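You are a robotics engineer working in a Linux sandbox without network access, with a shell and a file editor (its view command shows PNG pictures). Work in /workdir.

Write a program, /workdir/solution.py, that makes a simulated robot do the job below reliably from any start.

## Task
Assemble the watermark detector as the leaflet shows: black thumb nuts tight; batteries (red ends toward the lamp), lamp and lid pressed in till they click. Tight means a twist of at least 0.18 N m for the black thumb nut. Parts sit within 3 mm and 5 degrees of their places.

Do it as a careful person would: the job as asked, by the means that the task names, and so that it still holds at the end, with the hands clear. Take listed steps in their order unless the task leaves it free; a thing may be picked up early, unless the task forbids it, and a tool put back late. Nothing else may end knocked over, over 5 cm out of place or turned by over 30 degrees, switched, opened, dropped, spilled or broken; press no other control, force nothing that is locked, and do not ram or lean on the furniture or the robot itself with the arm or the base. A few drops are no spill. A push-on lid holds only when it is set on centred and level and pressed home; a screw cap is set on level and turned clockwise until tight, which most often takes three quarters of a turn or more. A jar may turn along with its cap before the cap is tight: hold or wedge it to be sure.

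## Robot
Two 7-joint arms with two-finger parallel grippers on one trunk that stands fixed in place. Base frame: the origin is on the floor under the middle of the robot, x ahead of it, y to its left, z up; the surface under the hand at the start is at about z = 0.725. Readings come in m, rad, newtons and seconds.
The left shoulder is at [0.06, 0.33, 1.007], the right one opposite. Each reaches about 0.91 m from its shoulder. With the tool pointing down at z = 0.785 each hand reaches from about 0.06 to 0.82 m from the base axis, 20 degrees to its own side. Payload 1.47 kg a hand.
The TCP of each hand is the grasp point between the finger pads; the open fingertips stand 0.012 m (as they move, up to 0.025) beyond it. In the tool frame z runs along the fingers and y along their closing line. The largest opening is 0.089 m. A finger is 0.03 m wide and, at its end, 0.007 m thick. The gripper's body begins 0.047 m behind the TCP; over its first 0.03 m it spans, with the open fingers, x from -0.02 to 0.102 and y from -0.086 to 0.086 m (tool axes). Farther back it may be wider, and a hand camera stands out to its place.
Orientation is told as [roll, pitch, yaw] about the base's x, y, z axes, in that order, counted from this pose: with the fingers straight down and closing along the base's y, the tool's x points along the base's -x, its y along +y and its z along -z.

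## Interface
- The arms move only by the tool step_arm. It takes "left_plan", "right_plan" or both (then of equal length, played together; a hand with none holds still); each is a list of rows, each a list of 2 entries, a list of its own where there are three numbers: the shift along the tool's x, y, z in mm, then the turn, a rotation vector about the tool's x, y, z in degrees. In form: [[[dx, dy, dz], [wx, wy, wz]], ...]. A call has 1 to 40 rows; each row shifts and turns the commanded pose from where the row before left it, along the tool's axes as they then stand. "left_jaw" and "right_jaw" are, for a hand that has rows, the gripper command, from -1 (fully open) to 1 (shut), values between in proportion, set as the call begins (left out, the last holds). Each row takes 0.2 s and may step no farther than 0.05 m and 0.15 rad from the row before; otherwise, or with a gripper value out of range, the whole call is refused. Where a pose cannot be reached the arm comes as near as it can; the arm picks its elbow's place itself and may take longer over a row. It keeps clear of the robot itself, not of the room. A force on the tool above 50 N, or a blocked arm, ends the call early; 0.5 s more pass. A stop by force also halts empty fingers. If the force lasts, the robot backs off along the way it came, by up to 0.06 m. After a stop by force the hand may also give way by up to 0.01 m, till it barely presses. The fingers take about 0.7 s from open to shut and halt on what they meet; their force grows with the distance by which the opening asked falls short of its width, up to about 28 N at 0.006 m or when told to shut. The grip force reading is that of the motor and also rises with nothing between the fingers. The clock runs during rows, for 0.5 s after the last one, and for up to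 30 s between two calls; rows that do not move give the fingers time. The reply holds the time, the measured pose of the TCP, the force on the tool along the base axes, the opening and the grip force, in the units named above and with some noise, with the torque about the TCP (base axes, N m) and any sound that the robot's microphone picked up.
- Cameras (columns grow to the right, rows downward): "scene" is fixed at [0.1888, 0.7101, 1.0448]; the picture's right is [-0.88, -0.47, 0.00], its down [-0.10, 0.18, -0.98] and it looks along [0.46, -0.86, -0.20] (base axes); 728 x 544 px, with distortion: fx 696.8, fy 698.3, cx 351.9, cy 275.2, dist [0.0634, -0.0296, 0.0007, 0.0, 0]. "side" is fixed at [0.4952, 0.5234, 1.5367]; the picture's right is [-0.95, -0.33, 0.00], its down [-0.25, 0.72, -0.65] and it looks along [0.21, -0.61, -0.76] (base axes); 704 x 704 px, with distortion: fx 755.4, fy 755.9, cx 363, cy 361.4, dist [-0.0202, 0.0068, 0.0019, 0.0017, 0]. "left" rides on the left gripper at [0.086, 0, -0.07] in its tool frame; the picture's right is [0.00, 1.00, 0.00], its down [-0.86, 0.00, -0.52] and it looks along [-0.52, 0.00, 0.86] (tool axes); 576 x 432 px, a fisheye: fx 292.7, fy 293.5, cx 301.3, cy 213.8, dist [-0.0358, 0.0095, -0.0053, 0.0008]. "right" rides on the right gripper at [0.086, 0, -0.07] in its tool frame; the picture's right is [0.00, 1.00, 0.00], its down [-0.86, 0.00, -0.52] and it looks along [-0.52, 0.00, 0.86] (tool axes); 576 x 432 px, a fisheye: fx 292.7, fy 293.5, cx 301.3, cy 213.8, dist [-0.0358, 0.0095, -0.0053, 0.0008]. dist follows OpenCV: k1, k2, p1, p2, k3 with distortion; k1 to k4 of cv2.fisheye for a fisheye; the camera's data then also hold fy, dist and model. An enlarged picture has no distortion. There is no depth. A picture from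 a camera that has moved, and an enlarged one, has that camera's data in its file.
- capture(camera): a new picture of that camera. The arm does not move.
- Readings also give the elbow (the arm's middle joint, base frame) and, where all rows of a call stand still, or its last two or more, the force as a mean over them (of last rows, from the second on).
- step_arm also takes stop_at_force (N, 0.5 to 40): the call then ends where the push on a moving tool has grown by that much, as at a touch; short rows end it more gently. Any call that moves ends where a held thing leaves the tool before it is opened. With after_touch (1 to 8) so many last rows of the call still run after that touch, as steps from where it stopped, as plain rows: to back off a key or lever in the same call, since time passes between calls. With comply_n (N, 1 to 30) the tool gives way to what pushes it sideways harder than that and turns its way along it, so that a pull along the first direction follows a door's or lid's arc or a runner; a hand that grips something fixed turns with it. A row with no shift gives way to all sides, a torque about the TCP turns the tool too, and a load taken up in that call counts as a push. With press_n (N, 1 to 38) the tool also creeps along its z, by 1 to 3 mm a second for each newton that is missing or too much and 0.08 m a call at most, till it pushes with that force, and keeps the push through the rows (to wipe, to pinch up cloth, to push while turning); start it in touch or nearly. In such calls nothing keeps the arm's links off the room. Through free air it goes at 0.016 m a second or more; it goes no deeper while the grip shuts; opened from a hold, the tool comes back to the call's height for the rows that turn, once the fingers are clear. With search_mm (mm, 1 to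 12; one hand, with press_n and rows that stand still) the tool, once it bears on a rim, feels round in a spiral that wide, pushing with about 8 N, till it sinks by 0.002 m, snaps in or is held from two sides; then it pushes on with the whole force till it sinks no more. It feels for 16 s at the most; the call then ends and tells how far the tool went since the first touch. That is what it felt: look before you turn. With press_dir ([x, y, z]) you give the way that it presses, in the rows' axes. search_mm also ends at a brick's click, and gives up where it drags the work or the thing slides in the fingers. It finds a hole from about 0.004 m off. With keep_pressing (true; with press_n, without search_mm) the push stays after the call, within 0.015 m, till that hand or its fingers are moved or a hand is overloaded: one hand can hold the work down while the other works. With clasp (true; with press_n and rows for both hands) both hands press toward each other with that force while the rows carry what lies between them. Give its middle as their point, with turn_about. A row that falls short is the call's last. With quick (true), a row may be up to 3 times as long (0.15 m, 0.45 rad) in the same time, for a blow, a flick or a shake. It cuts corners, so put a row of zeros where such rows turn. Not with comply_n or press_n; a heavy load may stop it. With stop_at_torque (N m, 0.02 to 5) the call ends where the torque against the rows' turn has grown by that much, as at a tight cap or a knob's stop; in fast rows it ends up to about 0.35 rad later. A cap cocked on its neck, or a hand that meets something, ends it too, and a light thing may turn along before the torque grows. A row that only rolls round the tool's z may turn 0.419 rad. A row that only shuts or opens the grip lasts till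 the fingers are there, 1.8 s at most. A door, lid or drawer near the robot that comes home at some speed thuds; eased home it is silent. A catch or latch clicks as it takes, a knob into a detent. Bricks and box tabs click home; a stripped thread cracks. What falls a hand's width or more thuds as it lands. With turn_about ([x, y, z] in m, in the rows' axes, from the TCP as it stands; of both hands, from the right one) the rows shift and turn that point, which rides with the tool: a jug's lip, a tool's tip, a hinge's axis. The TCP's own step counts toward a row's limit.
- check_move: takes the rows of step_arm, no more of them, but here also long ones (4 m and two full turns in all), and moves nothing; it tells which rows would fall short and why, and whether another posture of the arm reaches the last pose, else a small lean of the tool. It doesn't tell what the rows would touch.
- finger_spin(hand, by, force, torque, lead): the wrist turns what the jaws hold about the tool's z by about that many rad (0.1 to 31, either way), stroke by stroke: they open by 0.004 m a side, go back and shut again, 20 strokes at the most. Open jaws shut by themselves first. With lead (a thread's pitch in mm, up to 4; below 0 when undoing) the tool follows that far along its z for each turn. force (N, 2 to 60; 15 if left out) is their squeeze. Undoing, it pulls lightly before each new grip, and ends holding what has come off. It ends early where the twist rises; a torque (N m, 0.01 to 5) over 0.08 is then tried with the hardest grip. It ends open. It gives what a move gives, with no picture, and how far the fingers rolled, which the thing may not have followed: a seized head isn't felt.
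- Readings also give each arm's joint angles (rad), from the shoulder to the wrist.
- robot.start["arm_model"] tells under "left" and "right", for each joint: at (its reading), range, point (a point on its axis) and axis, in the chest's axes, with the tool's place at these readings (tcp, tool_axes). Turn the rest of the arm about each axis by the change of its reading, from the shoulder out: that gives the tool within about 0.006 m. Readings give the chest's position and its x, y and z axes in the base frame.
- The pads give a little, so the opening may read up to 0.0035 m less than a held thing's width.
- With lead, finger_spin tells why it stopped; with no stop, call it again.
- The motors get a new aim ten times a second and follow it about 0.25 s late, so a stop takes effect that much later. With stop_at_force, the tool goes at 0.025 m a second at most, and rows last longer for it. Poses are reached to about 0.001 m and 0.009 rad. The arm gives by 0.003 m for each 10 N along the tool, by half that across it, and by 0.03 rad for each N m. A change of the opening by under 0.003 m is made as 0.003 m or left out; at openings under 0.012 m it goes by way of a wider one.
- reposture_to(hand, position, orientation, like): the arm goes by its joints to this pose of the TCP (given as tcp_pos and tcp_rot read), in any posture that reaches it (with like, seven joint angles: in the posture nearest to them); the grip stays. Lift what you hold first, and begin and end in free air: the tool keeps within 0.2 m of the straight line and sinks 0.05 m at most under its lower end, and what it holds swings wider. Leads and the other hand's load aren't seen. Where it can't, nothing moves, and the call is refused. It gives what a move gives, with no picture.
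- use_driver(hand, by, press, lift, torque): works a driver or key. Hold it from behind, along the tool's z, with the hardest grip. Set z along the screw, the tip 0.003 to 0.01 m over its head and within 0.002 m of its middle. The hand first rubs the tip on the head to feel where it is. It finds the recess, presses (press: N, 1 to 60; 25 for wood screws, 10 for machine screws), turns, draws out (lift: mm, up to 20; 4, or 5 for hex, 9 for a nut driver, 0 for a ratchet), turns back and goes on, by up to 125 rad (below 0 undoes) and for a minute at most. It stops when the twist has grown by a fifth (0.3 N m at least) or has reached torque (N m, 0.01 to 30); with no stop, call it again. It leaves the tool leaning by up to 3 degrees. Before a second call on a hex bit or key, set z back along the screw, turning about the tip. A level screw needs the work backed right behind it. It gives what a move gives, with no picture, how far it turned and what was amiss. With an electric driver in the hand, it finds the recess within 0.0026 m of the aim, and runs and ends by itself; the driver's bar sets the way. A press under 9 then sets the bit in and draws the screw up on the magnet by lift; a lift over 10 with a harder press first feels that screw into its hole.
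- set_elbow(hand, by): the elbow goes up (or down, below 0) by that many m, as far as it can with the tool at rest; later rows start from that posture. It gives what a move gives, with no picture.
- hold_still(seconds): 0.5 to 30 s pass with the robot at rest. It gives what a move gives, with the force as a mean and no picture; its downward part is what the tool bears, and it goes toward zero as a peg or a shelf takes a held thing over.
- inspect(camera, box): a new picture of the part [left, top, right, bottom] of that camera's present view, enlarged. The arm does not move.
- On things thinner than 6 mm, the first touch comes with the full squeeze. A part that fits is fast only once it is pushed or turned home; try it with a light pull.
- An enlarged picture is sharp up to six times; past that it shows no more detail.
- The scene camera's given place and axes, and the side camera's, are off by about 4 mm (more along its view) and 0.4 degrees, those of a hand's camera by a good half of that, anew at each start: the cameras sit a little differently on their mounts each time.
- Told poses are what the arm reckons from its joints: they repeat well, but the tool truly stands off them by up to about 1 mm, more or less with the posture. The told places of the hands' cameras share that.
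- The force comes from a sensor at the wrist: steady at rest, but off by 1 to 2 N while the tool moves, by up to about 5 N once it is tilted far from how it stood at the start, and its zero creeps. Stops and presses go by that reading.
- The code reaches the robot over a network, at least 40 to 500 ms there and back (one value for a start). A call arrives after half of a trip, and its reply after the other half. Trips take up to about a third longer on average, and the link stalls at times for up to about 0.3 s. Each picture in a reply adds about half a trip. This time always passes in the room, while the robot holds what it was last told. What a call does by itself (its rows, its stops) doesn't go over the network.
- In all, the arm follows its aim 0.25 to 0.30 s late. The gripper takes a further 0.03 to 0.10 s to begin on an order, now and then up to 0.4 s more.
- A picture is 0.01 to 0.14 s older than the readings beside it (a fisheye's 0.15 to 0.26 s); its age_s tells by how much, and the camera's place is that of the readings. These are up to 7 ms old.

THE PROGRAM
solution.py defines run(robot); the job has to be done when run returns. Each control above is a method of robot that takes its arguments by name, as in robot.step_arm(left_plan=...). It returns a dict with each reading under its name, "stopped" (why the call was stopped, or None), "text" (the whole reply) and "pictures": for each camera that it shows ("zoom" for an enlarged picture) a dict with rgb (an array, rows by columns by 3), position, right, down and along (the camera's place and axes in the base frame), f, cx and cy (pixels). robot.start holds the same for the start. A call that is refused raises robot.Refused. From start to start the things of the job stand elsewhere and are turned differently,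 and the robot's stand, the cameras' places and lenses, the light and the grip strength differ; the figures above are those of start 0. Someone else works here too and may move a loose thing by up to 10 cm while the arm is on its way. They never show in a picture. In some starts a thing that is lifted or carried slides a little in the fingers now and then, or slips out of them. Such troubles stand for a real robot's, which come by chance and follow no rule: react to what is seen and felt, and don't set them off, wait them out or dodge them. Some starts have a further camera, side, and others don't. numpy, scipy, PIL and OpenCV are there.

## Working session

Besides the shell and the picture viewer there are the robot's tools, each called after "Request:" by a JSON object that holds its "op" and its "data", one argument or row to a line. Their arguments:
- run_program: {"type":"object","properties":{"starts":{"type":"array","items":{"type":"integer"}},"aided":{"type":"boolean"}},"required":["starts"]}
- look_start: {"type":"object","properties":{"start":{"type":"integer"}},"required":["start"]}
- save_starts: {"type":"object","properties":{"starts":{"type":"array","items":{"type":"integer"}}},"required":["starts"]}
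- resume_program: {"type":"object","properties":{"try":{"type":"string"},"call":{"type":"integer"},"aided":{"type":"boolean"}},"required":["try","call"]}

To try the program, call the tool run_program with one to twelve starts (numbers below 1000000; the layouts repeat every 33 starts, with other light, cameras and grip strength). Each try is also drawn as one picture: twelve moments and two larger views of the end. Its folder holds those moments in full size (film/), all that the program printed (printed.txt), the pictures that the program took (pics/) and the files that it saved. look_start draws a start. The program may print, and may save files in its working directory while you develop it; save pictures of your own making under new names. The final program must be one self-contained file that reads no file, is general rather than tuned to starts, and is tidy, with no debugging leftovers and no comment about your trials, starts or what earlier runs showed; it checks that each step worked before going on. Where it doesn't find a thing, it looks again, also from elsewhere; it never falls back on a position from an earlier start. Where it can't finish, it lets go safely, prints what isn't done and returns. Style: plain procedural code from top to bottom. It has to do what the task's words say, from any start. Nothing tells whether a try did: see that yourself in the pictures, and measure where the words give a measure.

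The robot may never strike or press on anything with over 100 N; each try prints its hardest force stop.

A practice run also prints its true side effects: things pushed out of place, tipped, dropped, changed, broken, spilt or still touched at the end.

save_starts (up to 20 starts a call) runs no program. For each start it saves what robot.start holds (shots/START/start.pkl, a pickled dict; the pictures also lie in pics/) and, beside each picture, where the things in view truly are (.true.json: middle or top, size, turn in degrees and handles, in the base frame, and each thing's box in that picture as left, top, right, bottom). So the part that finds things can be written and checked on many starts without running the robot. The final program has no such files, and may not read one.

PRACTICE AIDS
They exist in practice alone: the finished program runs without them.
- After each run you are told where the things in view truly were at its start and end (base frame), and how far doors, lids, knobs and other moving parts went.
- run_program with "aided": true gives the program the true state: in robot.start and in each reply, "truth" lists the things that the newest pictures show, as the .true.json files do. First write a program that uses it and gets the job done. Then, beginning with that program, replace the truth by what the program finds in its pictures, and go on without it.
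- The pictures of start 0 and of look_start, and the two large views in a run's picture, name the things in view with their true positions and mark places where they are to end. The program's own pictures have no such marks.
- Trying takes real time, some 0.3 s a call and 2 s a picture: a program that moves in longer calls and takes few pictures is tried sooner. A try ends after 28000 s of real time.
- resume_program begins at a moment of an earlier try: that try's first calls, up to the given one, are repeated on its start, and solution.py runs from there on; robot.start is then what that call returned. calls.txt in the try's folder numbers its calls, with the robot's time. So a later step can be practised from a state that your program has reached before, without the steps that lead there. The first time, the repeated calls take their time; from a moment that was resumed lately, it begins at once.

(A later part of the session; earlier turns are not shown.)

```bash
cd /workdir && ls && cat src/a_head.py src/b_models.py
```

```text
body.py
dev.py
fitbase.py
fitparts.py
fitparts2.py
lib0.py
mont.py
ortho.py
pics
runs
shots
solution.py
src
start0
t1.py
tab.py
vis.py
"""Assembles the watermark detector in the order of its leaflet.

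Everything is found with the two hand cameras, by fitting the outlines of simple solid models to the pictures.
Poses are 4 x 4 matrices in the robot's base frame, in metres; the models are written in millimetres.
"""
from collections import namedtuple
from itertools import product
from types import SimpleNamespace

import cv2
import numpy as np
from numpy.linalg import inv, norm
from scipy.ndimage import gaussian_filter1d, maximum_filter
from scipy.spatial.transform import Rotation

MM = 1e-3
DEG = np.pi / 180
TABLE = 0.725
UP = np.array([0.0, 0.0, 1.0])
HANDS = ("left", "right")


class Trouble(Exception):
    """A step did not work out; the text says why."""


# ---------------------------------------------------------------- poses

def unit(v):
    return v / np.maximum(norm(v, axis=-1, keepdims=True), 1e-12)


def pose(position=(0, 0, 0), yaw=0.0, pitch=0.0, roll=0.0):
    T = np.eye(4)
    T[:3, :3] = Rotation.from_euler("xyz", [roll, pitch, yaw]).as_matrix()
    T[:3, 3] = position
    return T


def shifted(T, by):
    T = T.copy()
    T[:3, 3] += by
    return T


def twist(x):
    T = np.eye(4)
    T[:3, :3] = Rotation.from_rotvec(x[3:]).as_matrix()
    T[:3, 3] = x[:3]
    return T


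def untwist(T):
    return np.r_[T[:3, 3], Rotation.from_matrix(T[:3, :3]).as_rotvec()]


def apply(T, points):
    return np.asarray(points) @ T[:3, :3].T + T[:3, 3]


def wrap(angle):
    return (angle + np.pi) % (2 * np.pi) - np.pi


def heading(T):
    return np.arctan2(T[1, 0], T[0, 0])


# ---------------------------------------------------------------- models

Solid = namedtuple("Solid", "centre half colour bevel axis")

# Colours as offsets from the table's green: log red/green, log blue/green, log brightness, and their leeway.
COLOURS = {
    "table": (0.0, 0.0, -0.1, 0.06, 0.6), "white": (0.21, 0.03, 0.45, 0.07, 0.4),
    "black": (0.15, 0.15, -0.9, 0.12, 0.45), "red": (1.0, 0.1, -0.7, 0.4, 0.6),
    "steel": (0.14, 0.13, 0.0, 0.15, 1.0), "grey": (0.13, 0.13, 0.1, 0.07, 0.5),
    "teal": (-0.4, 0.22, 0.0, 0.3, 0.5), "paper": (0.14, 0.1, 0.55, 0.15, 0.4),
    "clear": (0.04, 0.1, 0.15, 0.05, 0.35), "blue": (0.0, 0.43, -0.35, 0.12, 0.45),
    "navy": (-0.08, 0.55, -0.55, 0.2, 0.5), "nut": (0.16, 0.14, -0.7, 0.08, 0.4),
    "green": (-0.45, -0.3, -0.05, 0.2, 0.5), "orange": (0.8, -0.6, -0.1, 0.24, 0.5),
    "slate": (0.08, 0.19, -0.1, 0.06, 0.45), "wood": (0.5, -0.23, -0.25, 0.15, 0.5),
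    "shadow": (0.15, 0.15, -1.5, 0.3, 0.9), "open": (0.0, 0.0, 0.0, 9.0, 9.0),
    "finger": (0.15, 0.15, -1.3, 0.15, 0.6),
}
COLOUR_INDEX = {name: i for i, name in enumerate(COLOURS)}
COLOUR_TABLE = np.array(list(COLOURS.values()), np.float32)


def box(u, v, w, colour, bevel=0.5):
    span = np.array([sorted(u), sorted(v), sorted(w)], float) * MM
    return Solid(span.mean(1), (span[:, 1] - span[:, 0]) / 2, COLOUR_INDEX[colour], bevel * MM, None)


def rod(centre, axis, radius, length, colour, bevel=0.5):
    half = np.full(3, radius * MM)
    half[axis] = length * MM / 2
    return Solid(np.array(centre, float) * MM, half, COLOUR_INDEX[colour], bevel * MM, axis)


def skeleton(solids, spacing=2.0 * MM):
    """Points along the solids' edges: place, direction, the two faces' normals, rounding, side, owner."""
    rows, E = [], np.eye(3)
    for i, s in enumerate(solids):
        inner = s.half - s.bevel
        for a in range(3) if s.axis is None else [s.axis]:
            b, c = (a + 1) % 3, (a + 2) % 3
            n = int(2 * inner[a] / spacing)
            along = ((np.arange(n) + 0.5) / max(n, 1) * 2 - 1) * inner[a]
            if s.axis is None:
                for sb, sc, t in product((-1, 1), (-1, 1), along):
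                    place = s.centre + E[a] * t + E[b] * sb * inner[b] + E[c] * sc * inner[c]
                    rows.append(np.r_[place, E[a], E[b] * sb, E[c] * sc, s.bevel, 0, i])
                continue
            for side, t in product((-1, 1), along):
                rows.append(np.r_[s.centre + E[a] * t, E[a], E[b], E[c], s.half[b], side, i])
            count = max(14, int(2 * np.pi * inner[b] / spacing))
            for side, t in product((-1, 1), np.arange(count) * 2 * np.pi / count):
                out = E[b] * np.cos(t) + E[c] * np.sin(t)
                place = s.centre + E[a] * side * inner[a] + out * inner[b]
                rows.append(np.r_[place, np.cross(E[a], out), out, E[a] * side, s.bevel, 0, i])
    return np.array(rows)


def model(name, size, solids, creases=False, period=180, marks=()):
    """period: the turn about z, in degrees, that leaves it the same; marks: printed spots that tell its way round."""
    return SimpleNamespace(name=name, half=np.array(size) * MM / 2, solids=solids, edges=skeleton(solids),
                           creases=creases, period=period * DEG, marks=marks)


PLATE = 22.0
TRAY, SOCKET, SLOT, POCKET = -61.5, -1.5, 23.5, 62.5
POST, POST_TOP = 37.0, 66.0


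def base_solids():
    """The base in its own frame: x runs from the battery tray to the posts, z starts at its foot."""
    def wall(middle, u, v, height):
        return box((middle + u[0], middle + u[1]), v, (PLATE - 1, PLATE + height), "black")

    solids = [box((-102.5, 102.5), (-52, 52), (0, PLATE), "white", 2.2), wall(TRAY, (-26, 26), (-2, 2), 7),
              box((-47.5, -31.5), (-45, -35), (PLATE - 1, PLATE + 3), "red", 0.7)]
    for s in (-1, 1):
        solids += [wall(TRAY, (25.5 * s, 28.5 * s), (-20, 20), 9), wall(TRAY, (-26, 26), (17 * s, 20 * s), 7),
                   wall(SOCKET, (11.4 * s, 14.4 * s), (-18.4, 18.4), 6),
                   wall(SOCKET, (-12, 12), (15.4 * s, 18.4 * s), 6),
                   wall(SLOT, (-5.4, 5.4), (24.4 * s, 27.4 * s), 16),
                   wall(POCKET, (-23.4, 23.4), (24.4 * s, 27.4 * s), 16),
                   rod((POCKET, POST * s, (PLATE + POST_TOP) / 2), 2, 3, POST_TOP - PLATE, "steel", 1)]
        for t in (-1, 1):
            solids += [wall(SLOT, (2.4 * t, 5.4 * t), (20 * s, 25 * s), 16),
                       wall(POCKET, (20.4 * t, 23.4 * t), (18 * s, 25 * s), 16)]
    return solids


BASE = model("detector base", (205, 104, 44), base_solids(), period=360)
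STAMP = model("stamp plate", (40, 48, 8), [
    box((-20, 20), (-24, 24), (-4, 4), "grey"), box((-13, 13), (-15.5, 15.5), (4, 4.05), "paper", 0),
    box((-11.2, 11.2), (-13.4, 13.4), (4.05, 4.1), "teal", 0)], creases=True)
BLOCK = model("clear acrylic block", (40, 48, 20), [box((-20, 20), (-24, 24), (-10, 10), "clear", 0.4)], creases=True)
FRAME = model("blue clamp frame", (48, 94, 6), [
    box((-24, 24), (-47, 47), (-3, 3), "blue", 0.3), rod((0, 0, 3), 2, 18, 0.05, "open", 0),
    rod((0, -POST, 3), 2, 3.75, 0.05, "open", 0), rod((0, POST, 3), 2, 3.75, 0.05, "open", 0)])
NUT = model("black thumb nut", (26, 26, 13), [
    rod((0, 0, 2), 2, 12.9, 9, "nut", 0.3), rod((0, 0, 6.5), 2, 3.2, 0.05, "shadow", 0),
    rod((0, 0, -4.5), 2, 6.5, 4, "nut", 0.3)], period=0)
FILTER = model("green filter slide", (4, 48, 42), [
    box((-2, 2), (-24, 24), (15, 21), "green"), box((-2, 2), (-24, 24), (-21, -15), "green"),
    box((-2, 2), (-24, -18), (-16, 16), "green"), box((-2, 2), (18, 24), (-16, 16), "green"),
    box((-0.3, 0.3), (-19, 19), (-16, 16), "open", 0)])
LAMP = model("orange lamp plug", (22, 30, 32), [
    box((-11, 11), (-15, 15), (-16, 16), "orange", 1.8), rod((12.6, 0, 3.3), 0, 7.7, 3.3, "white", 1.5)], period=360,
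    marks=[((-4, s * 4.5, 16), "black") for s in (-1, 1)] + [((4, s * 4.5, 16), "orange") for s in (-1, 1)])
BATTERY = model("battery", (50, 14, 14), [
    rod((-7, 0, 0), 0, 7, 36, "navy"), rod((17.4, 0, 0), 0, 7, 12.8, "red"),
    rod((24.4, 0, 0), 0, 2.5, 1.2, "steel", 0.3)], period=360)
LID = model("grey battery lid", (64, 47, 18), [box((-32, 32), (-23.5, 23.5), (-9, 9), "slate", 0.4)], creases=True)
FILTER_HOLDER = [box((2.5 * s, 20 * s), (-30, 30), (-31, -11), "wood") for s in (-1, 1)]


def reach_of_tips(gap):
    """How far the fingertips stand beyond the TCP at this opening."""
    return np.sqrt(0.055 ** 2 - (gap / 2 - 0.009) ** 2) - 0.030


def gripper(gap):
    """The hand's solids in the tool frame."""
    tip, pad = reach_of_tips(gap) / MM, gap / 2 / MM
    solids = [box((-27, 27), (-52, 52), (-150, -47), "finger"), box((-56, -27), (-20, 20), (-120, -80), "finger")]
    for s in (-1, 1):
        solids += [box((-15.5, 15.5), (pad * s, (pad + 7) * s), (tip - 38, tip), "finger"),
                   box((-9, 9), ((pad + 7) * s, (pad + 13.5) * s), (tip - 38, tip - 7), "finger"),
                   box((-15, 15), ((pad + 3) * s, (pad + 19) * s), (tip - 68, tip - 38), "finger"),
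                   box((-7, 7), ((pad + 19) * s, (pad + 48) * s), (tip - 90, tip - 52), "finger")]
    return solids
```

```bash
cd /workdir && cat src/c_vision.py && cat dev.py t1.py tab.py && cat lib0.py
```

```text
# ---------------------------------------------------------------- seeing

def make_view(picture, tool, gap, mount, usual_tint=None):
    """A picture with its corrected camera pose, its colours counted from the table's, and the fingers in it."""
    told = np.eye(4)
    told[:3, :3] = Rotation.from_matrix(np.stack([picture[k] for k in ("right", "down", "along")], 1)).as_matrix()
    told[:3, 3] = picture["position"]
    rgb = picture["rgb"].astype(np.float32)
    level = np.log(cv2.GaussianBlur(rgb, (0, 0), 0.9) + 8)
    tint = np.stack([level[..., 0] - level[..., 1], level[..., 2] - level[..., 1], level[..., 1]], -1)
    few = tint[::4, ::4].reshape(-1, 3)
    table = np.array([-0.15, -0.14, 4.8], np.float32) if usual_tint is None else usual_tint.copy()
    for leeway in (0.16, 0.08, 0.05) if usual_tint is None else (0.06,):
        green = few[(norm(few[:, :2] - table[:2], axis=1) < leeway) & (few[:, 2] > 3.6)]
        if len(green) > 0.08 * len(few):
            table = np.median(green, 0)
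    return SimpleNamespace(lens=picture, told=told, camera=told @ mount, rgb=rgb, tint=tint - table, table=table,
                           tool=tool, hand=(gripper(gap), tool))


def pixels(view, points):
    lens = view.lens
    p = apply(inv(view.camera), points)
    x, y, z = p[..., 0], p[..., 1], p[..., 2]
    if lens.get("model") == "fisheye":
        r = np.maximum(np.hypot(x, y), 1e-9)
        t, k = np.minimum(np.arctan2(r, z), 1.5), lens["dist"]
        scale = np.where(t < 1.0, t * (1 + k[0] * t ** 2 + k[1] * t ** 4 + k[2] * t ** 6 + k[3] * t ** 8), 9) / r
    else:
        scale = 1 / np.maximum(z, 1e-3)
    return np.stack([lens["f"] * x * scale + lens["cx"], lens.get("fy", lens["f"]) * y * scale + lens["cy"]], -1)


def in_picture(view, uv, margin=4):
    height, width = view.rgb.shape[:2]
    return (uv.min(-1) > margin) & (uv[..., 0] < width - margin) & (uv[..., 1] < height - margin)


def sample(image, uv):
    flat = uv.astype(np.float32).reshape(len(uv), -1, 2)
    values = cv2.remap(image, flat[..., 0], flat[..., 1], cv2.INTER_LINEAR, borderMode=cv2.BORDER_REPLICATE)
    return values.reshape(uv.shape[:-1] + image.shape[2:])


def likeness(tint, colour):
    c = COLOUR_TABLE[colour]
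    hue = ((tint[..., 0] - c[..., 0]) ** 2 + (tint[..., 1] - c[..., 1]) ** 2) / c[..., 3] ** 2
    return np.exp(-0.5 * (hue + ((tint[..., 2] - c[..., 2]) / c[..., 4]) ** 2))


def cast(bodies, eye, targets):
    """What the rays from eye to the targets meet first: distance, running number of the solid, and colour."""
    rays = unit(targets - eye)
    depth, owner = np.full(len(rays), np.inf), np.full(len(rays), -1)
    colours = []
    for solids, T in bodies:
        start, d = apply(inv(T), eye), rays @ T[:3, :3]
        d[np.abs(d) < 1e-9] = 1e-9
        for s in solids:
            o = start - s.centre
            t1, t2 = (-s.half - o) / d, (s.half - o) / d
            near, far = np.minimum(t1, t2).max(1), np.maximum(t1, t2).min(1)
            if s.axis is not None:
                k = [(s.axis + 1) % 3, (s.axis + 2) % 3]
                a, b = (d[:, k] ** 2).sum(1), d[:, k] @ o[k]
                square = b * b - a * (o[k] @ o[k] - s.half[k[0]] ** 2)
                root = np.sqrt(np.maximum(square, 0))
                near = np.maximum(near, (-b - root) / a)
                far = np.where(square > 0, np.minimum(far, (-b + root) / a), -1)
            hit = (near < far) & (near > 0) & (near < depth)
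            depth[hit], owner[hit] = near[hit], len(colours)
            colours.append(s.colour)
    return depth, owner, np.array(colours + [COLOUR_INDEX["table"]])[owner]


def outline(thing, T, view, others, most=10000):
    """The thing's edge points that this view should show, with the colours on either side of them."""
    K = thing.edges[::1 + len(thing.edges) // most]
    eye = view.camera[:3, 3]
    place, bevel, side, own = apply(T, K[:, :3]), K[:, 12:13], K[:, 13], K[:, 14]
    along, first, second = (K[:, i:i + 3] @ T[:3, :3].T for i in (3, 6, 9))
    to_eye = unit(eye - place)
    a, b = (first * to_eye).sum(1), (second * to_eye).sum(1)
    out = unit(np.cross(along, to_eye))
    out *= np.where(side != 0, side, np.sign((out * (first + second)).sum(1)))[:, None]
    rim = (a * b < 0) | (side != 0)
    crease = (a > 0.2) & (b > 0.2) & thing.creases & (own == 0)
    place = place + bevel * np.where(rim[:, None], out, (first + second) / np.sqrt(2))
    step = 0.4 * MM + 0.42 * bevel * (side == 0)[:, None]
    keep = (rim | crease) & (np.abs((along * to_eye).sum(1)) < 0.93) & in_picture(view, pixels(view, place), 8)
    place, along, out, own, step, crease = (x[keep] for x in (place, along, out, own, step, crease))
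    n = len(place)
    depth, owner, colour = cast([(thing.solids, T)] + others, eye, np.r_[place - 0.3 * MM * out, place + step * out])
    open_side = depth[n:] > norm(place - eye, axis=1) - 6 * MM
    keep = (owner[:n] == own) & open_side & ((colour[:n] != colour[n:]) | crease)
    return SimpleNamespace(place=place[keep], along=along[keep], out=out[keep], inner=colour[:n][keep],
                           outer=colour[n:][keep], count=int(keep.sum()))


def find_edges(view, seen, reach):
    """Looks across each expected edge for the real one: pixel, direction in px^-1 m, offset, whether it was found."""
    uv = pixels(view, seen.place)
    along = pixels(view, seen.place + seen.along * MM) - uv
    across = unit(along)[:, ::-1] * [-1, 1]
    scale = ((pixels(view, seen.place + seen.out * MM) - uv) * across).sum(1) / MM
    across, scale = across * np.sign(scale)[:, None], np.maximum(np.abs(scale), 100)
    pixel = 1 / np.median(scale)
    blur, reach = max(0.16 * MM, 0.8 * pixel), max(reach, 2 * pixel)
    step = blur / 1.6
    count = int(reach / step) + 5
    offsets = np.arange(-count, count + 1) * step
    spread = np.linspace(-1, 1, 5) * max(1, 1.5 * pixel / MM)
    grid = (uv[:, None, None] + (across * scale[:, None])[:, None, None] * offsets[None, :, None, None]
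            + along[:, None, None] * spread[None, None, :, None])
    profile = sample(view.rgb, grid).mean(2)
    slope = gaussian_filter1d(profile, 1.6, axis=1, order=1) * 5 / (profile.mean(1, keepdims=True) + 12)
    change = np.stack([2 * (slope[..., 0] - slope[..., 1]), 2 * (slope[..., 2] - slope[..., 1]), slope.mean(-1)], -1)
    inner, outer = COLOUR_TABLE[seen.inner], COLOUR_TABLE[seen.outer]
    expected = (outer[:, :3] - inner[:, :3]) * [2, 2, 1]
    sure = (norm(expected, axis=1) > 0.6) & (np.maximum(inner[:, 4], outer[:, 4]) < 1)
    strength = norm(change, axis=2)
    strength[sure[:, None] & ((change * expected[:, None]).sum(2) < 0)] = 0
    merit = np.sqrt(strength) * np.exp(-0.5 * (offsets / reach) ** 2)
    merit[(strength < np.roll(strength, 1, 1)) | (strength < np.roll(strength, -1, 1))] = 0
    merit[:, :4] = merit[:, -4:] = 0
    rows, k = np.arange(len(uv)), np.clip(merit.argmax(1), 1, 2 * count - 1)
    before, peak, after = strength[rows, k - 1], strength[rows, k], strength[rows, k + 1]
    offset = offsets[k] + step * np.clip(0.5 * (before - after) / np.minimum(before - 2 * peak + after, -1e-6), -1, 1)
    found = (merit[rows, k] > 0) & (peak > np.clip(0.15 * norm(expected, axis=1), 0.06, 0.2))
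    return uv + across * (scale * offset)[:, None], across / scale[:, None], offset, found, pixel


def fit(thing, guess, view, others, leeway, reaches=(3, 1.6, 0.9, 0.6), axes=np.eye(3)):
    """Draws the model onto the picture's edges. leeway is how far it may go from the guess, along and about
    the axes, in mm and degrees. Gives the pose and the share of its edges that the picture bears out."""
    stiffness = np.diag(1 / (np.array(leeway) * np.repeat([MM, DEG], 3)) ** 2)
    frame = np.eye(4)
    frame[:3, :3], frame[:3, 3] = axes, guess[:3, 3]
    local = inv(frame) @ guess
    x, share = np.zeros(6), 0.0
    for reach in reaches:
        T = frame @ twist(x) @ local
        seen = outline(thing, T, view, others + [view.hand])
        if seen.count < 10:
            return guess, 0.0
        target, across, _, found, pixel = find_edges(view, seen, reach * MM)
        points = apply(inv(T), seen.place)
        misses = [((pixels(view, apply(frame @ twist(x + dx) @ local, points)) - target) * across).sum(1)
                  for dx in np.r_[np.zeros((1, 6)), np.eye(6) * 1e-4]]
        miss, slope = misses[0], (np.array(misses[1:]) - misses[0]).T / 1e-4
        dx = np.zeros(6)
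        for width in (1, 0.5, 0.3, 0.2, 0.2):
            scatter = max(width * reach * MM, 0.4 * pixel)
            weight = found / (1 + ((miss + slope @ dx) / scatter) ** 2) ** 2 / max(0.3 * MM, 0.7 * pixel) ** 2
            dx = -np.linalg.solve(slope.T @ (slope * weight[:, None]) + stiffness,
                                  slope.T @ (weight * miss) + stiffness @ x)
        x = x + dx
        share = np.mean(found & (np.abs(miss + slope @ dx) < max(0.35 * MM, 0.8 * pixel)))
    return frame @ twist(x) @ local, share


def colour_match(thing, T, view, others):
    """How well the picture's colours agree with the thing standing there, from 0 to 1."""
    eye, radius = view.camera[:3, 3], norm(thing.half)
    grid = np.stack(np.meshgrid(*[np.linspace(-radius, radius, 44)] * 2), -1).reshape(-1, 2)
    points = T[:3, 3] + grid @ view.camera[:3, :2].T
    _, owner, colour = cast([(thing.solids, T)] + others + [view.hand], eye, points)
    uv = pixels(view, points)
    mine = (owner >= 0) & (owner < len(thing.solids)) & in_picture(view, uv) & (colour != COLOUR_INDEX["open"])
    if mine.sum() < 8:
        return 0.0
    match = np.minimum(3 * likeness(sample(view.tint, uv[mine]), colour[mine]), 1)
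    score = np.mean(match) * np.mean([match[colour[mine] == c].mean() for c in set(colour[mine])]) ** 0.5
    if thing.marks:
        spots = pixels(view, apply(T, np.array([place for place, _ in thing.marks]) * MM))
        hue = sample(view.tint, spots)[:, :2]
        wanted = COLOUR_TABLE[[COLOUR_INDEX[colour] for _, colour in thing.marks], :2]
        score *= 0.8 + 0.2 * np.tanh(4 * ((hue - hue.mean(0)) * (wanted - wanted.mean(0))).mean())
    return score


def top_view(view, z, low, high, step):
    """The picture laid onto the level plane at z: colours, and where it shows that plane at all."""
    x, y = np.meshgrid(np.arange(low[0], high[0], step), np.arange(low[1], high[1], step), indexing="ij")
    points = np.stack([x, y, np.full_like(x, z)], -1)
    uv = pixels(view, points)
    coarse = points[::3, ::3]
    hidden = cast([view.hand], view.camera[:3, 3], coarse.reshape(-1, 3))[1].reshape(coarse.shape[:2]) >= 0
    hidden = np.kron(maximum_filter(hidden, 3), np.ones((3, 3), bool))[:x.shape[0], :x.shape[1]]
    return sample(view.tint, uv), in_picture(view, uv) & ~hidden


def blobs(thing, z, view, low, high, most):
    """The likeliest places for the thing by its colour alone."""
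    step = 2.5 * MM
    tint, shown = top_view(view, z, low, high, step)
    colours = {s.colour for s in thing.solids[:2]} - {COLOUR_INDEX["open"], COLOUR_INDEX["shadow"]}
    like = np.max([likeness(tint, c) for c in colours], 0) * shown
    size = int(1.7 * np.sqrt(max(thing.half[0], 6 * MM) * thing.half[1]) / step) | 1
    table = likeness(tint, COLOUR_INDEX["table"]) * shown
    score = cv2.blur(like, (size, size)) - cv2.blur(like, (2 * size + 5, 2 * size + 5))
    score *= np.minimum(cv2.blur(table, (2 * size + 9, 2 * size + 9)) * 4, 1)
    peaks = np.argwhere((score == maximum_filter(score, size + 2)) & (score > max(0.04, 0.3 * score.max())))
    peaks = peaks[np.argsort(-score[tuple(peaks.T)])[:most]]
    return np.array(low) + peaks * step


def scan(thing, resting, xy, view, radius):
    """Tries the resting pose at all headings and places round xy; gives the best few."""
    size = norm(thing.half)
    step = max(MM, size / 55)
    z = resting[2, 3] + 0.5 * (np.abs(resting[2, :3]) @ thing.half)
    slack, margin = int(radius / step), int(1.5 * size / step) + 4
    low = np.array(xy) - (slack + margin) * step
    tint, shown = top_view(view, z, low, low + (2 * (slack + margin) + 0.5) * step, step)
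    smooth = cv2.GaussianBlur(tint * np.float32([2, 2, 0.8]), (0, 0), 0.9)
    gx, gy = np.gradient(smooth, axis=0), np.gradient(smooth, axis=1)
    edges = np.array([norm(gx * np.cos(a) + gy * np.sin(a), axis=2) for a in np.arange(8) * np.pi / 8])
    edges = np.maximum(edges - 0.7 * np.roll(edges, 4, 0), 0)
    faint = 0.01 + 0.05 * norm(COLOUR_TABLE[thing.solids[0].colour, :3] * [2, 2, 0.8])
    edges = (edges / (edges + faint) * shown).astype(np.float32)
    likes = {s.colour: np.float32(0.5) * likeness(tint, s.colour) * shown for s in thing.solids}
    eye, width = view.camera[:3, 3], 2 * slack + 1
    period = max(thing.period, DEG) if resting[2, 2] > 0.99 else 2 * np.pi
    tries = []
    for yaw in np.arange(0, period - 1e-6, min(2.5 * step / size, 7.5 * DEG)):
        T = pose((xy[0], xy[1], 0), yaw) @ resting
        seen = outline(thing, T, view, [], most=700)
        if seen.count < 8:
            continue
        edge, beside, inside = ((eye + (p - eye) * ((z - eye[2]) / (p[:, 2:] - eye[2])))[:, :2] for p in (
            seen.place, seen.place + seen.along * MM, seen.place - seen.out * 1.5 * MM))
        ways = np.round(np.arctan2(*(beside - edge).T[::-1]) / (np.pi / 8) + 4).astype(int) % 8
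        edge, inside = (np.clip(np.round((p - low) / step).astype(int) - slack, 0, 2 * margin) for p in (edge, inside))
        score = np.zeros((width, width), np.float32)
        for way, (i, j), (k, m), colour in zip(ways, edge, inside, seen.inner):
            score += edges[way, i:i + width, j:j + width]
            score += likes[colour][k:k + width, m:m + width]
        best = np.unravel_index(score.argmax(), score.shape)
        tries.append((score.max() / seen.count, yaw, shifted(T, np.r_[(np.array(best) - slack) * step, 0])))
    chosen = []
    for score, yaw, T in sorted(tries, key=lambda t: -t[0]):
        apart = all(abs(wrap((yaw - other) * 2 * np.pi / period)) * period / (2 * np.pi) > 0.5 for other, _ in chosen)
        if apart and len(chosen) < 2 and score > 0.85 * max(t[0] for t in tries):
            chosen.append((yaw, T))
    return [T for _, T in chosen]


def judge(thing, guess, view, leeway=(10, 10, 3, 0.3, 0.3, 10), others=(), reaches=(3, 1.6, 0.9, 0.6)):
    """Fits a thing that lies loose; gives its pose and a score from 0 to 1."""
    others = list(others)
    if thing is FILTER and guess[2, 2] > 0.9 and guess[2, 3] < TABLE + 36 * MM:
        others.append((FILTER_HOLDER, guess))
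    T, share = fit(thing, guess, view, others, leeway, reaches)
    whole = outline(thing, T, view, others + [view.hand]).count / (1 + outline(
        thing, T, SimpleNamespace(**{**vars(view), "camera": facing(view.camera, T[:3, 3])}), others).count)
    return T, share * colour_match(thing, T, view, others) * min(1.0, 0.3 + whole)


def facing(camera, point):
    """The camera turned on the spot so as to look at the point."""
    T = camera.copy()
    T[:3, :3] = Rotation.align_vectors([point - camera[:3, 3]], [camera[:3, 2]])[0].as_matrix() @ camera[:3, :3]
    return T


def search(thing, restings, view, low, high, most=4):
    """All sightings of the thing in this part of the table, as (score, pose), the best first."""
    sightings = []
    for resting in restings:
        for xy in blobs(thing, resting[2, 3] + 3 * MM, view, low, high, most):
            for guess in scan(thing, resting, xy, view, 12 * MM + 0.3 * thing.half.max()):
                T, score = judge(thing, guess, view)
                sightings.append((score, T))
    return distinct(sightings)


def distinct(sightings):
    kept = []
    for score, T in sorted(sightings, key=lambda s: -s[0]):
        if all(norm(T[:2, 3] - other[:2, 3]) > 13 * MM for _, other in kept):
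            kept.append((score, T))
    return kept


def lying(height, pitch=0, roll=0):
    return pose((0, 0, TABLE + height * MM), 0, pitch * DEG, roll * DEG)


USUAL_REST = {BASE.name: lying(0), STAMP.name: lying(4), BLOCK.name: lying(10), FRAME.name: lying(15),
              NUT.name: lying(6.5), FILTER.name: lying(31), LAMP.name: lying(16), BATTERY.name: lying(11),
              LID.name: lying(9)}


import glob,pickle,json,time
exec(''.join(open(f).read() for f in sorted(glob.glob('/workdir/src/[abc]_*.py'))))
R0=np.diag([-1.,1.,-1.])
def toolpose(p,rpy):
    T=pose(p,rpy[2],rpy[1],rpy[0]); T[:3,:3]=T[:3,:3]@R0; return T
THINGS=[BASE,STAMP,BLOCK,FRAME,NUT,FILTER,LAMP,BATTERY,LID]
def draw(view,items,others=[],gamma=0.7):
    im=(255*(view.rgb[...,::-1]/255)**gamma).astype(np.uint8).copy()
    for th,T in items:
        seen=outline(th,T,view,others+[view.hand])
        if seen.count<3: continue
        _,_,off,found,px=find_edges(view,seen,0.6*MM)
        for a,o,f in zip(pixels(view,seen.place),off,found): cv2.circle(im,(int(a[0]*16),int(a[1]*16)),16,(0,255,0) if f and abs(o)<max(.35*MM,.8*px) else (0,0,255),-1,cv2.LINE_AA,4)
    return im
def montage(ims,cols,out='/tmp/m.png',sc=1):
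    H=max(i.shape[0] for i in ims);W=max(i.shape[1] for i in ims)
    M=np.zeros(((len(ims)+cols-1)//cols*H,cols*W,3),np.uint8)
    for k,i in enumerate(ims): M[k//cols*H:k//cols*H+i.shape[0],k%cols*W:k%cols*W+i.shape[1]]=i
    cv2.imwrite(out,cv2.resize(M,None,fx=sc,fy=sc,interpolation=cv2.INTER_AREA))
from dev import *
from tab import truth,short
import sys
for s in map(int,sys.argv[1:]):
    d=pickle.load(open(f'shots/{s}/start.pkl','rb')); TT=truth(s); t0=time.time()
    V=[make_view(d['pictures'][h],toolpose(d[h+'_tcp_pos'],d[h+'_tcp_rot']),0.0888,np.eye(4)) for h in HANDS]
    o=f'{s:2d}'
    for th in THINGS:
        S=distinct(sum([search(th,[USUAL_REST[th.name]],v,(0.28,-0.6),(0.98,0.5)) for v in V],[]))
        o+=f' |{short[th.name]}'
        tr=[t for t in TT if t['name']==th.name]; used=[]
        for t in tr:
            m=[(sc,T) for sc,T in S if norm(T[:2,3]-t['centre'][:2])<0.012]
            if m:
                sc,T=m[0]; used.append(sc); per=max(th.period,1e-6); e=abs((heading(T)-t['yaw']*DEG+per/2)%per-per/2)/DEG
                o+=f' {sc:.2f}'+(f'(Y{e:.0f})' if e>5 else '')
            else: o+=' --'
        f=[sc for sc,T in S if sc not in used]
        if f and f[0]>0.2: o+=f' F{f[0]:.2f}'
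    print(o,f'{time.time()-t0:.0f}s',flush=True)
import json,glob,pickle
import numpy as np
short={'detector base':'base','stamp plate':'stamp','clear acrylic block':'block','blue clamp frame':'frame','green filter slide':'filt','black thumb nut':'nut','orange lamp plug':'lamp','battery':'bat','grey battery lid':'lid','battery rest':'brest','filter holder':'fhold','frame rest':'frest'}
def truth(s):
    out=[]
    for f in sorted(glob.glob(f'shots/{s}/pics/*.true.json')):
        for t in json.load(open(f))['things']:
            if not any(o['name']==t['name'] and o['centre']==t['centre'] for o in out): out.append(t)
    return out
if __name__=='__main__':
  for s in range(33):
    T=truth(s)
    d=pickle.load(open(f'shots/{s}/start.pkl','rb'))
    print(s,list(d['pictures']), d['left_tcp_pos'],d['right_tcp_pos'], 'z0',min(t['foot_top_z'][0] for t in T))
    T.sort(key=lambda t:list(short).index(t['name']) if t['name'] in short else 99)
    print('   ',' '.join(f"{short.get(t['name'],t['name'])}({t['centre'][0]*1000:.0f},{t['centre'][1]*1000:.0f},{t['yaw']:.0f})" for t in T if t['name'] not in('battery rest','filter holder','frame rest')))
import numpy as np, cv2, pickle
from scipy.spatial.transform import Rotation as Rot
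R0=np.diag([-1.,1.,-1.])
def toolR(rpy): return Rot.from_euler('xyz',rpy).as_matrix()@R0
def down(yaw,pitch=0,roll=0): return (Rot.from_euler('z',yaw,degrees=True)*Rot.from_euler('y',pitch,degrees=True)*Rot.from_euler('x',roll,degrees=True)).as_matrix()@R0
S={}
def init(robot):
    S['r']=robot; S['last']=robot.start
    for h in('left','right'):
        S[h]=(np.array(robot.start[h+'_tcp_pos']),toolR(robot.start[h+'_tcp_rot']))
def rows(p0,Ra,p1,Rb,step=0.04,ang=0.13,nmin=1):
    rv=Rot.from_matrix(Ra.T@Rb).as_rotvec()
    n=int(max(nmin,np.ceil(np.linalg.norm(p1-p0)/step),np.ceil(np.linalg.norm(rv)/ang)))
    out=[];R=Ra
    for i in range(n):
        out.append([(R.T@(p1-p0)/n*1000).tolist(),np.degrees(rv/n).tolist()])
        R=R@Rot.from_rotvec(rv/n).as_matrix()
    return out
def meas(h): return np.array(S['last'][h+'_tcp_pos']),toolR(S['last'][h+'_tcp_rot'])
def go(h,p,R=None,step=0.04,jaw=None,**kw):
    p0,Ra=meas(h); R=Ra if R is None else R
    pl=rows(p0,Ra,np.array(p,float),R,step)
    while pl:
        a={h+'_plan':pl[:40]}; pl=pl[40:]
        if jaw is not None: a[h+'_jaw']=jaw
        r=S['r'].step_arm(**a,**kw); S['last']=r
    print('go',h,np.round(p,4),'->',r[h+'_tcp_pos'],r[h+'_tcp_rot'],r[h+'_contact_force'],r['stopped'],list(r['pictures']))
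    return r
def save(name,pic):
    cv2.imwrite(name+'.png',pic['rgb'][...,::-1]); pickle.dump(pic,open(name+'.pkl','wb'))
def project(pic,P):
    P=np.asarray(P,float); d=P-pic['position']
    x,y,z=d@pic['right'],d@pic['down'],d@pic['along']
    m=pic.get('model')
    if m=='fisheye':
        r=np.hypot(x,y); th=np.arctan2(r,z); k=pic['dist']
        td=th*(1+k[0]*th**2+k[1]*th**4+k[2]*th**6+k[3]*th**8); s=td/np.maximum(r,1e-12)
        u,v=x*s,y*s
    else:
        u,v=x/z,y/z
        if m=='radial':
            k1,k2,p1,p2,k3=pic['dist']; r2=u*u+v*v; g=1+k1*r2+k2*r2**2+k3*r2**3
            u,v=u*g+2*p1*u*v+p2*(r2+2*u*u),v*g+p1*(r2+2*v*v)+2*p2*u*v
    return np.stack([pic['f']*u+pic['cx'],pic.get('fy',pic['f'])*v+pic['cy']],-1)
def zoom(cam,P,half,name):
    r=S['r'].capture(camera=cam); pic=r['pictures'][cam]
    u,v=project(pic,P)
    H,W=pic['rgb'].shape[:2]
    b=[int(max(0,u-half)),int(max(0,v-half)),int(min(W,u+half)),int(min(H,v+half))]
    r=S['r'].inspect(camera=cam,box=b); save(name,r['pictures']['zoom']); return r
```

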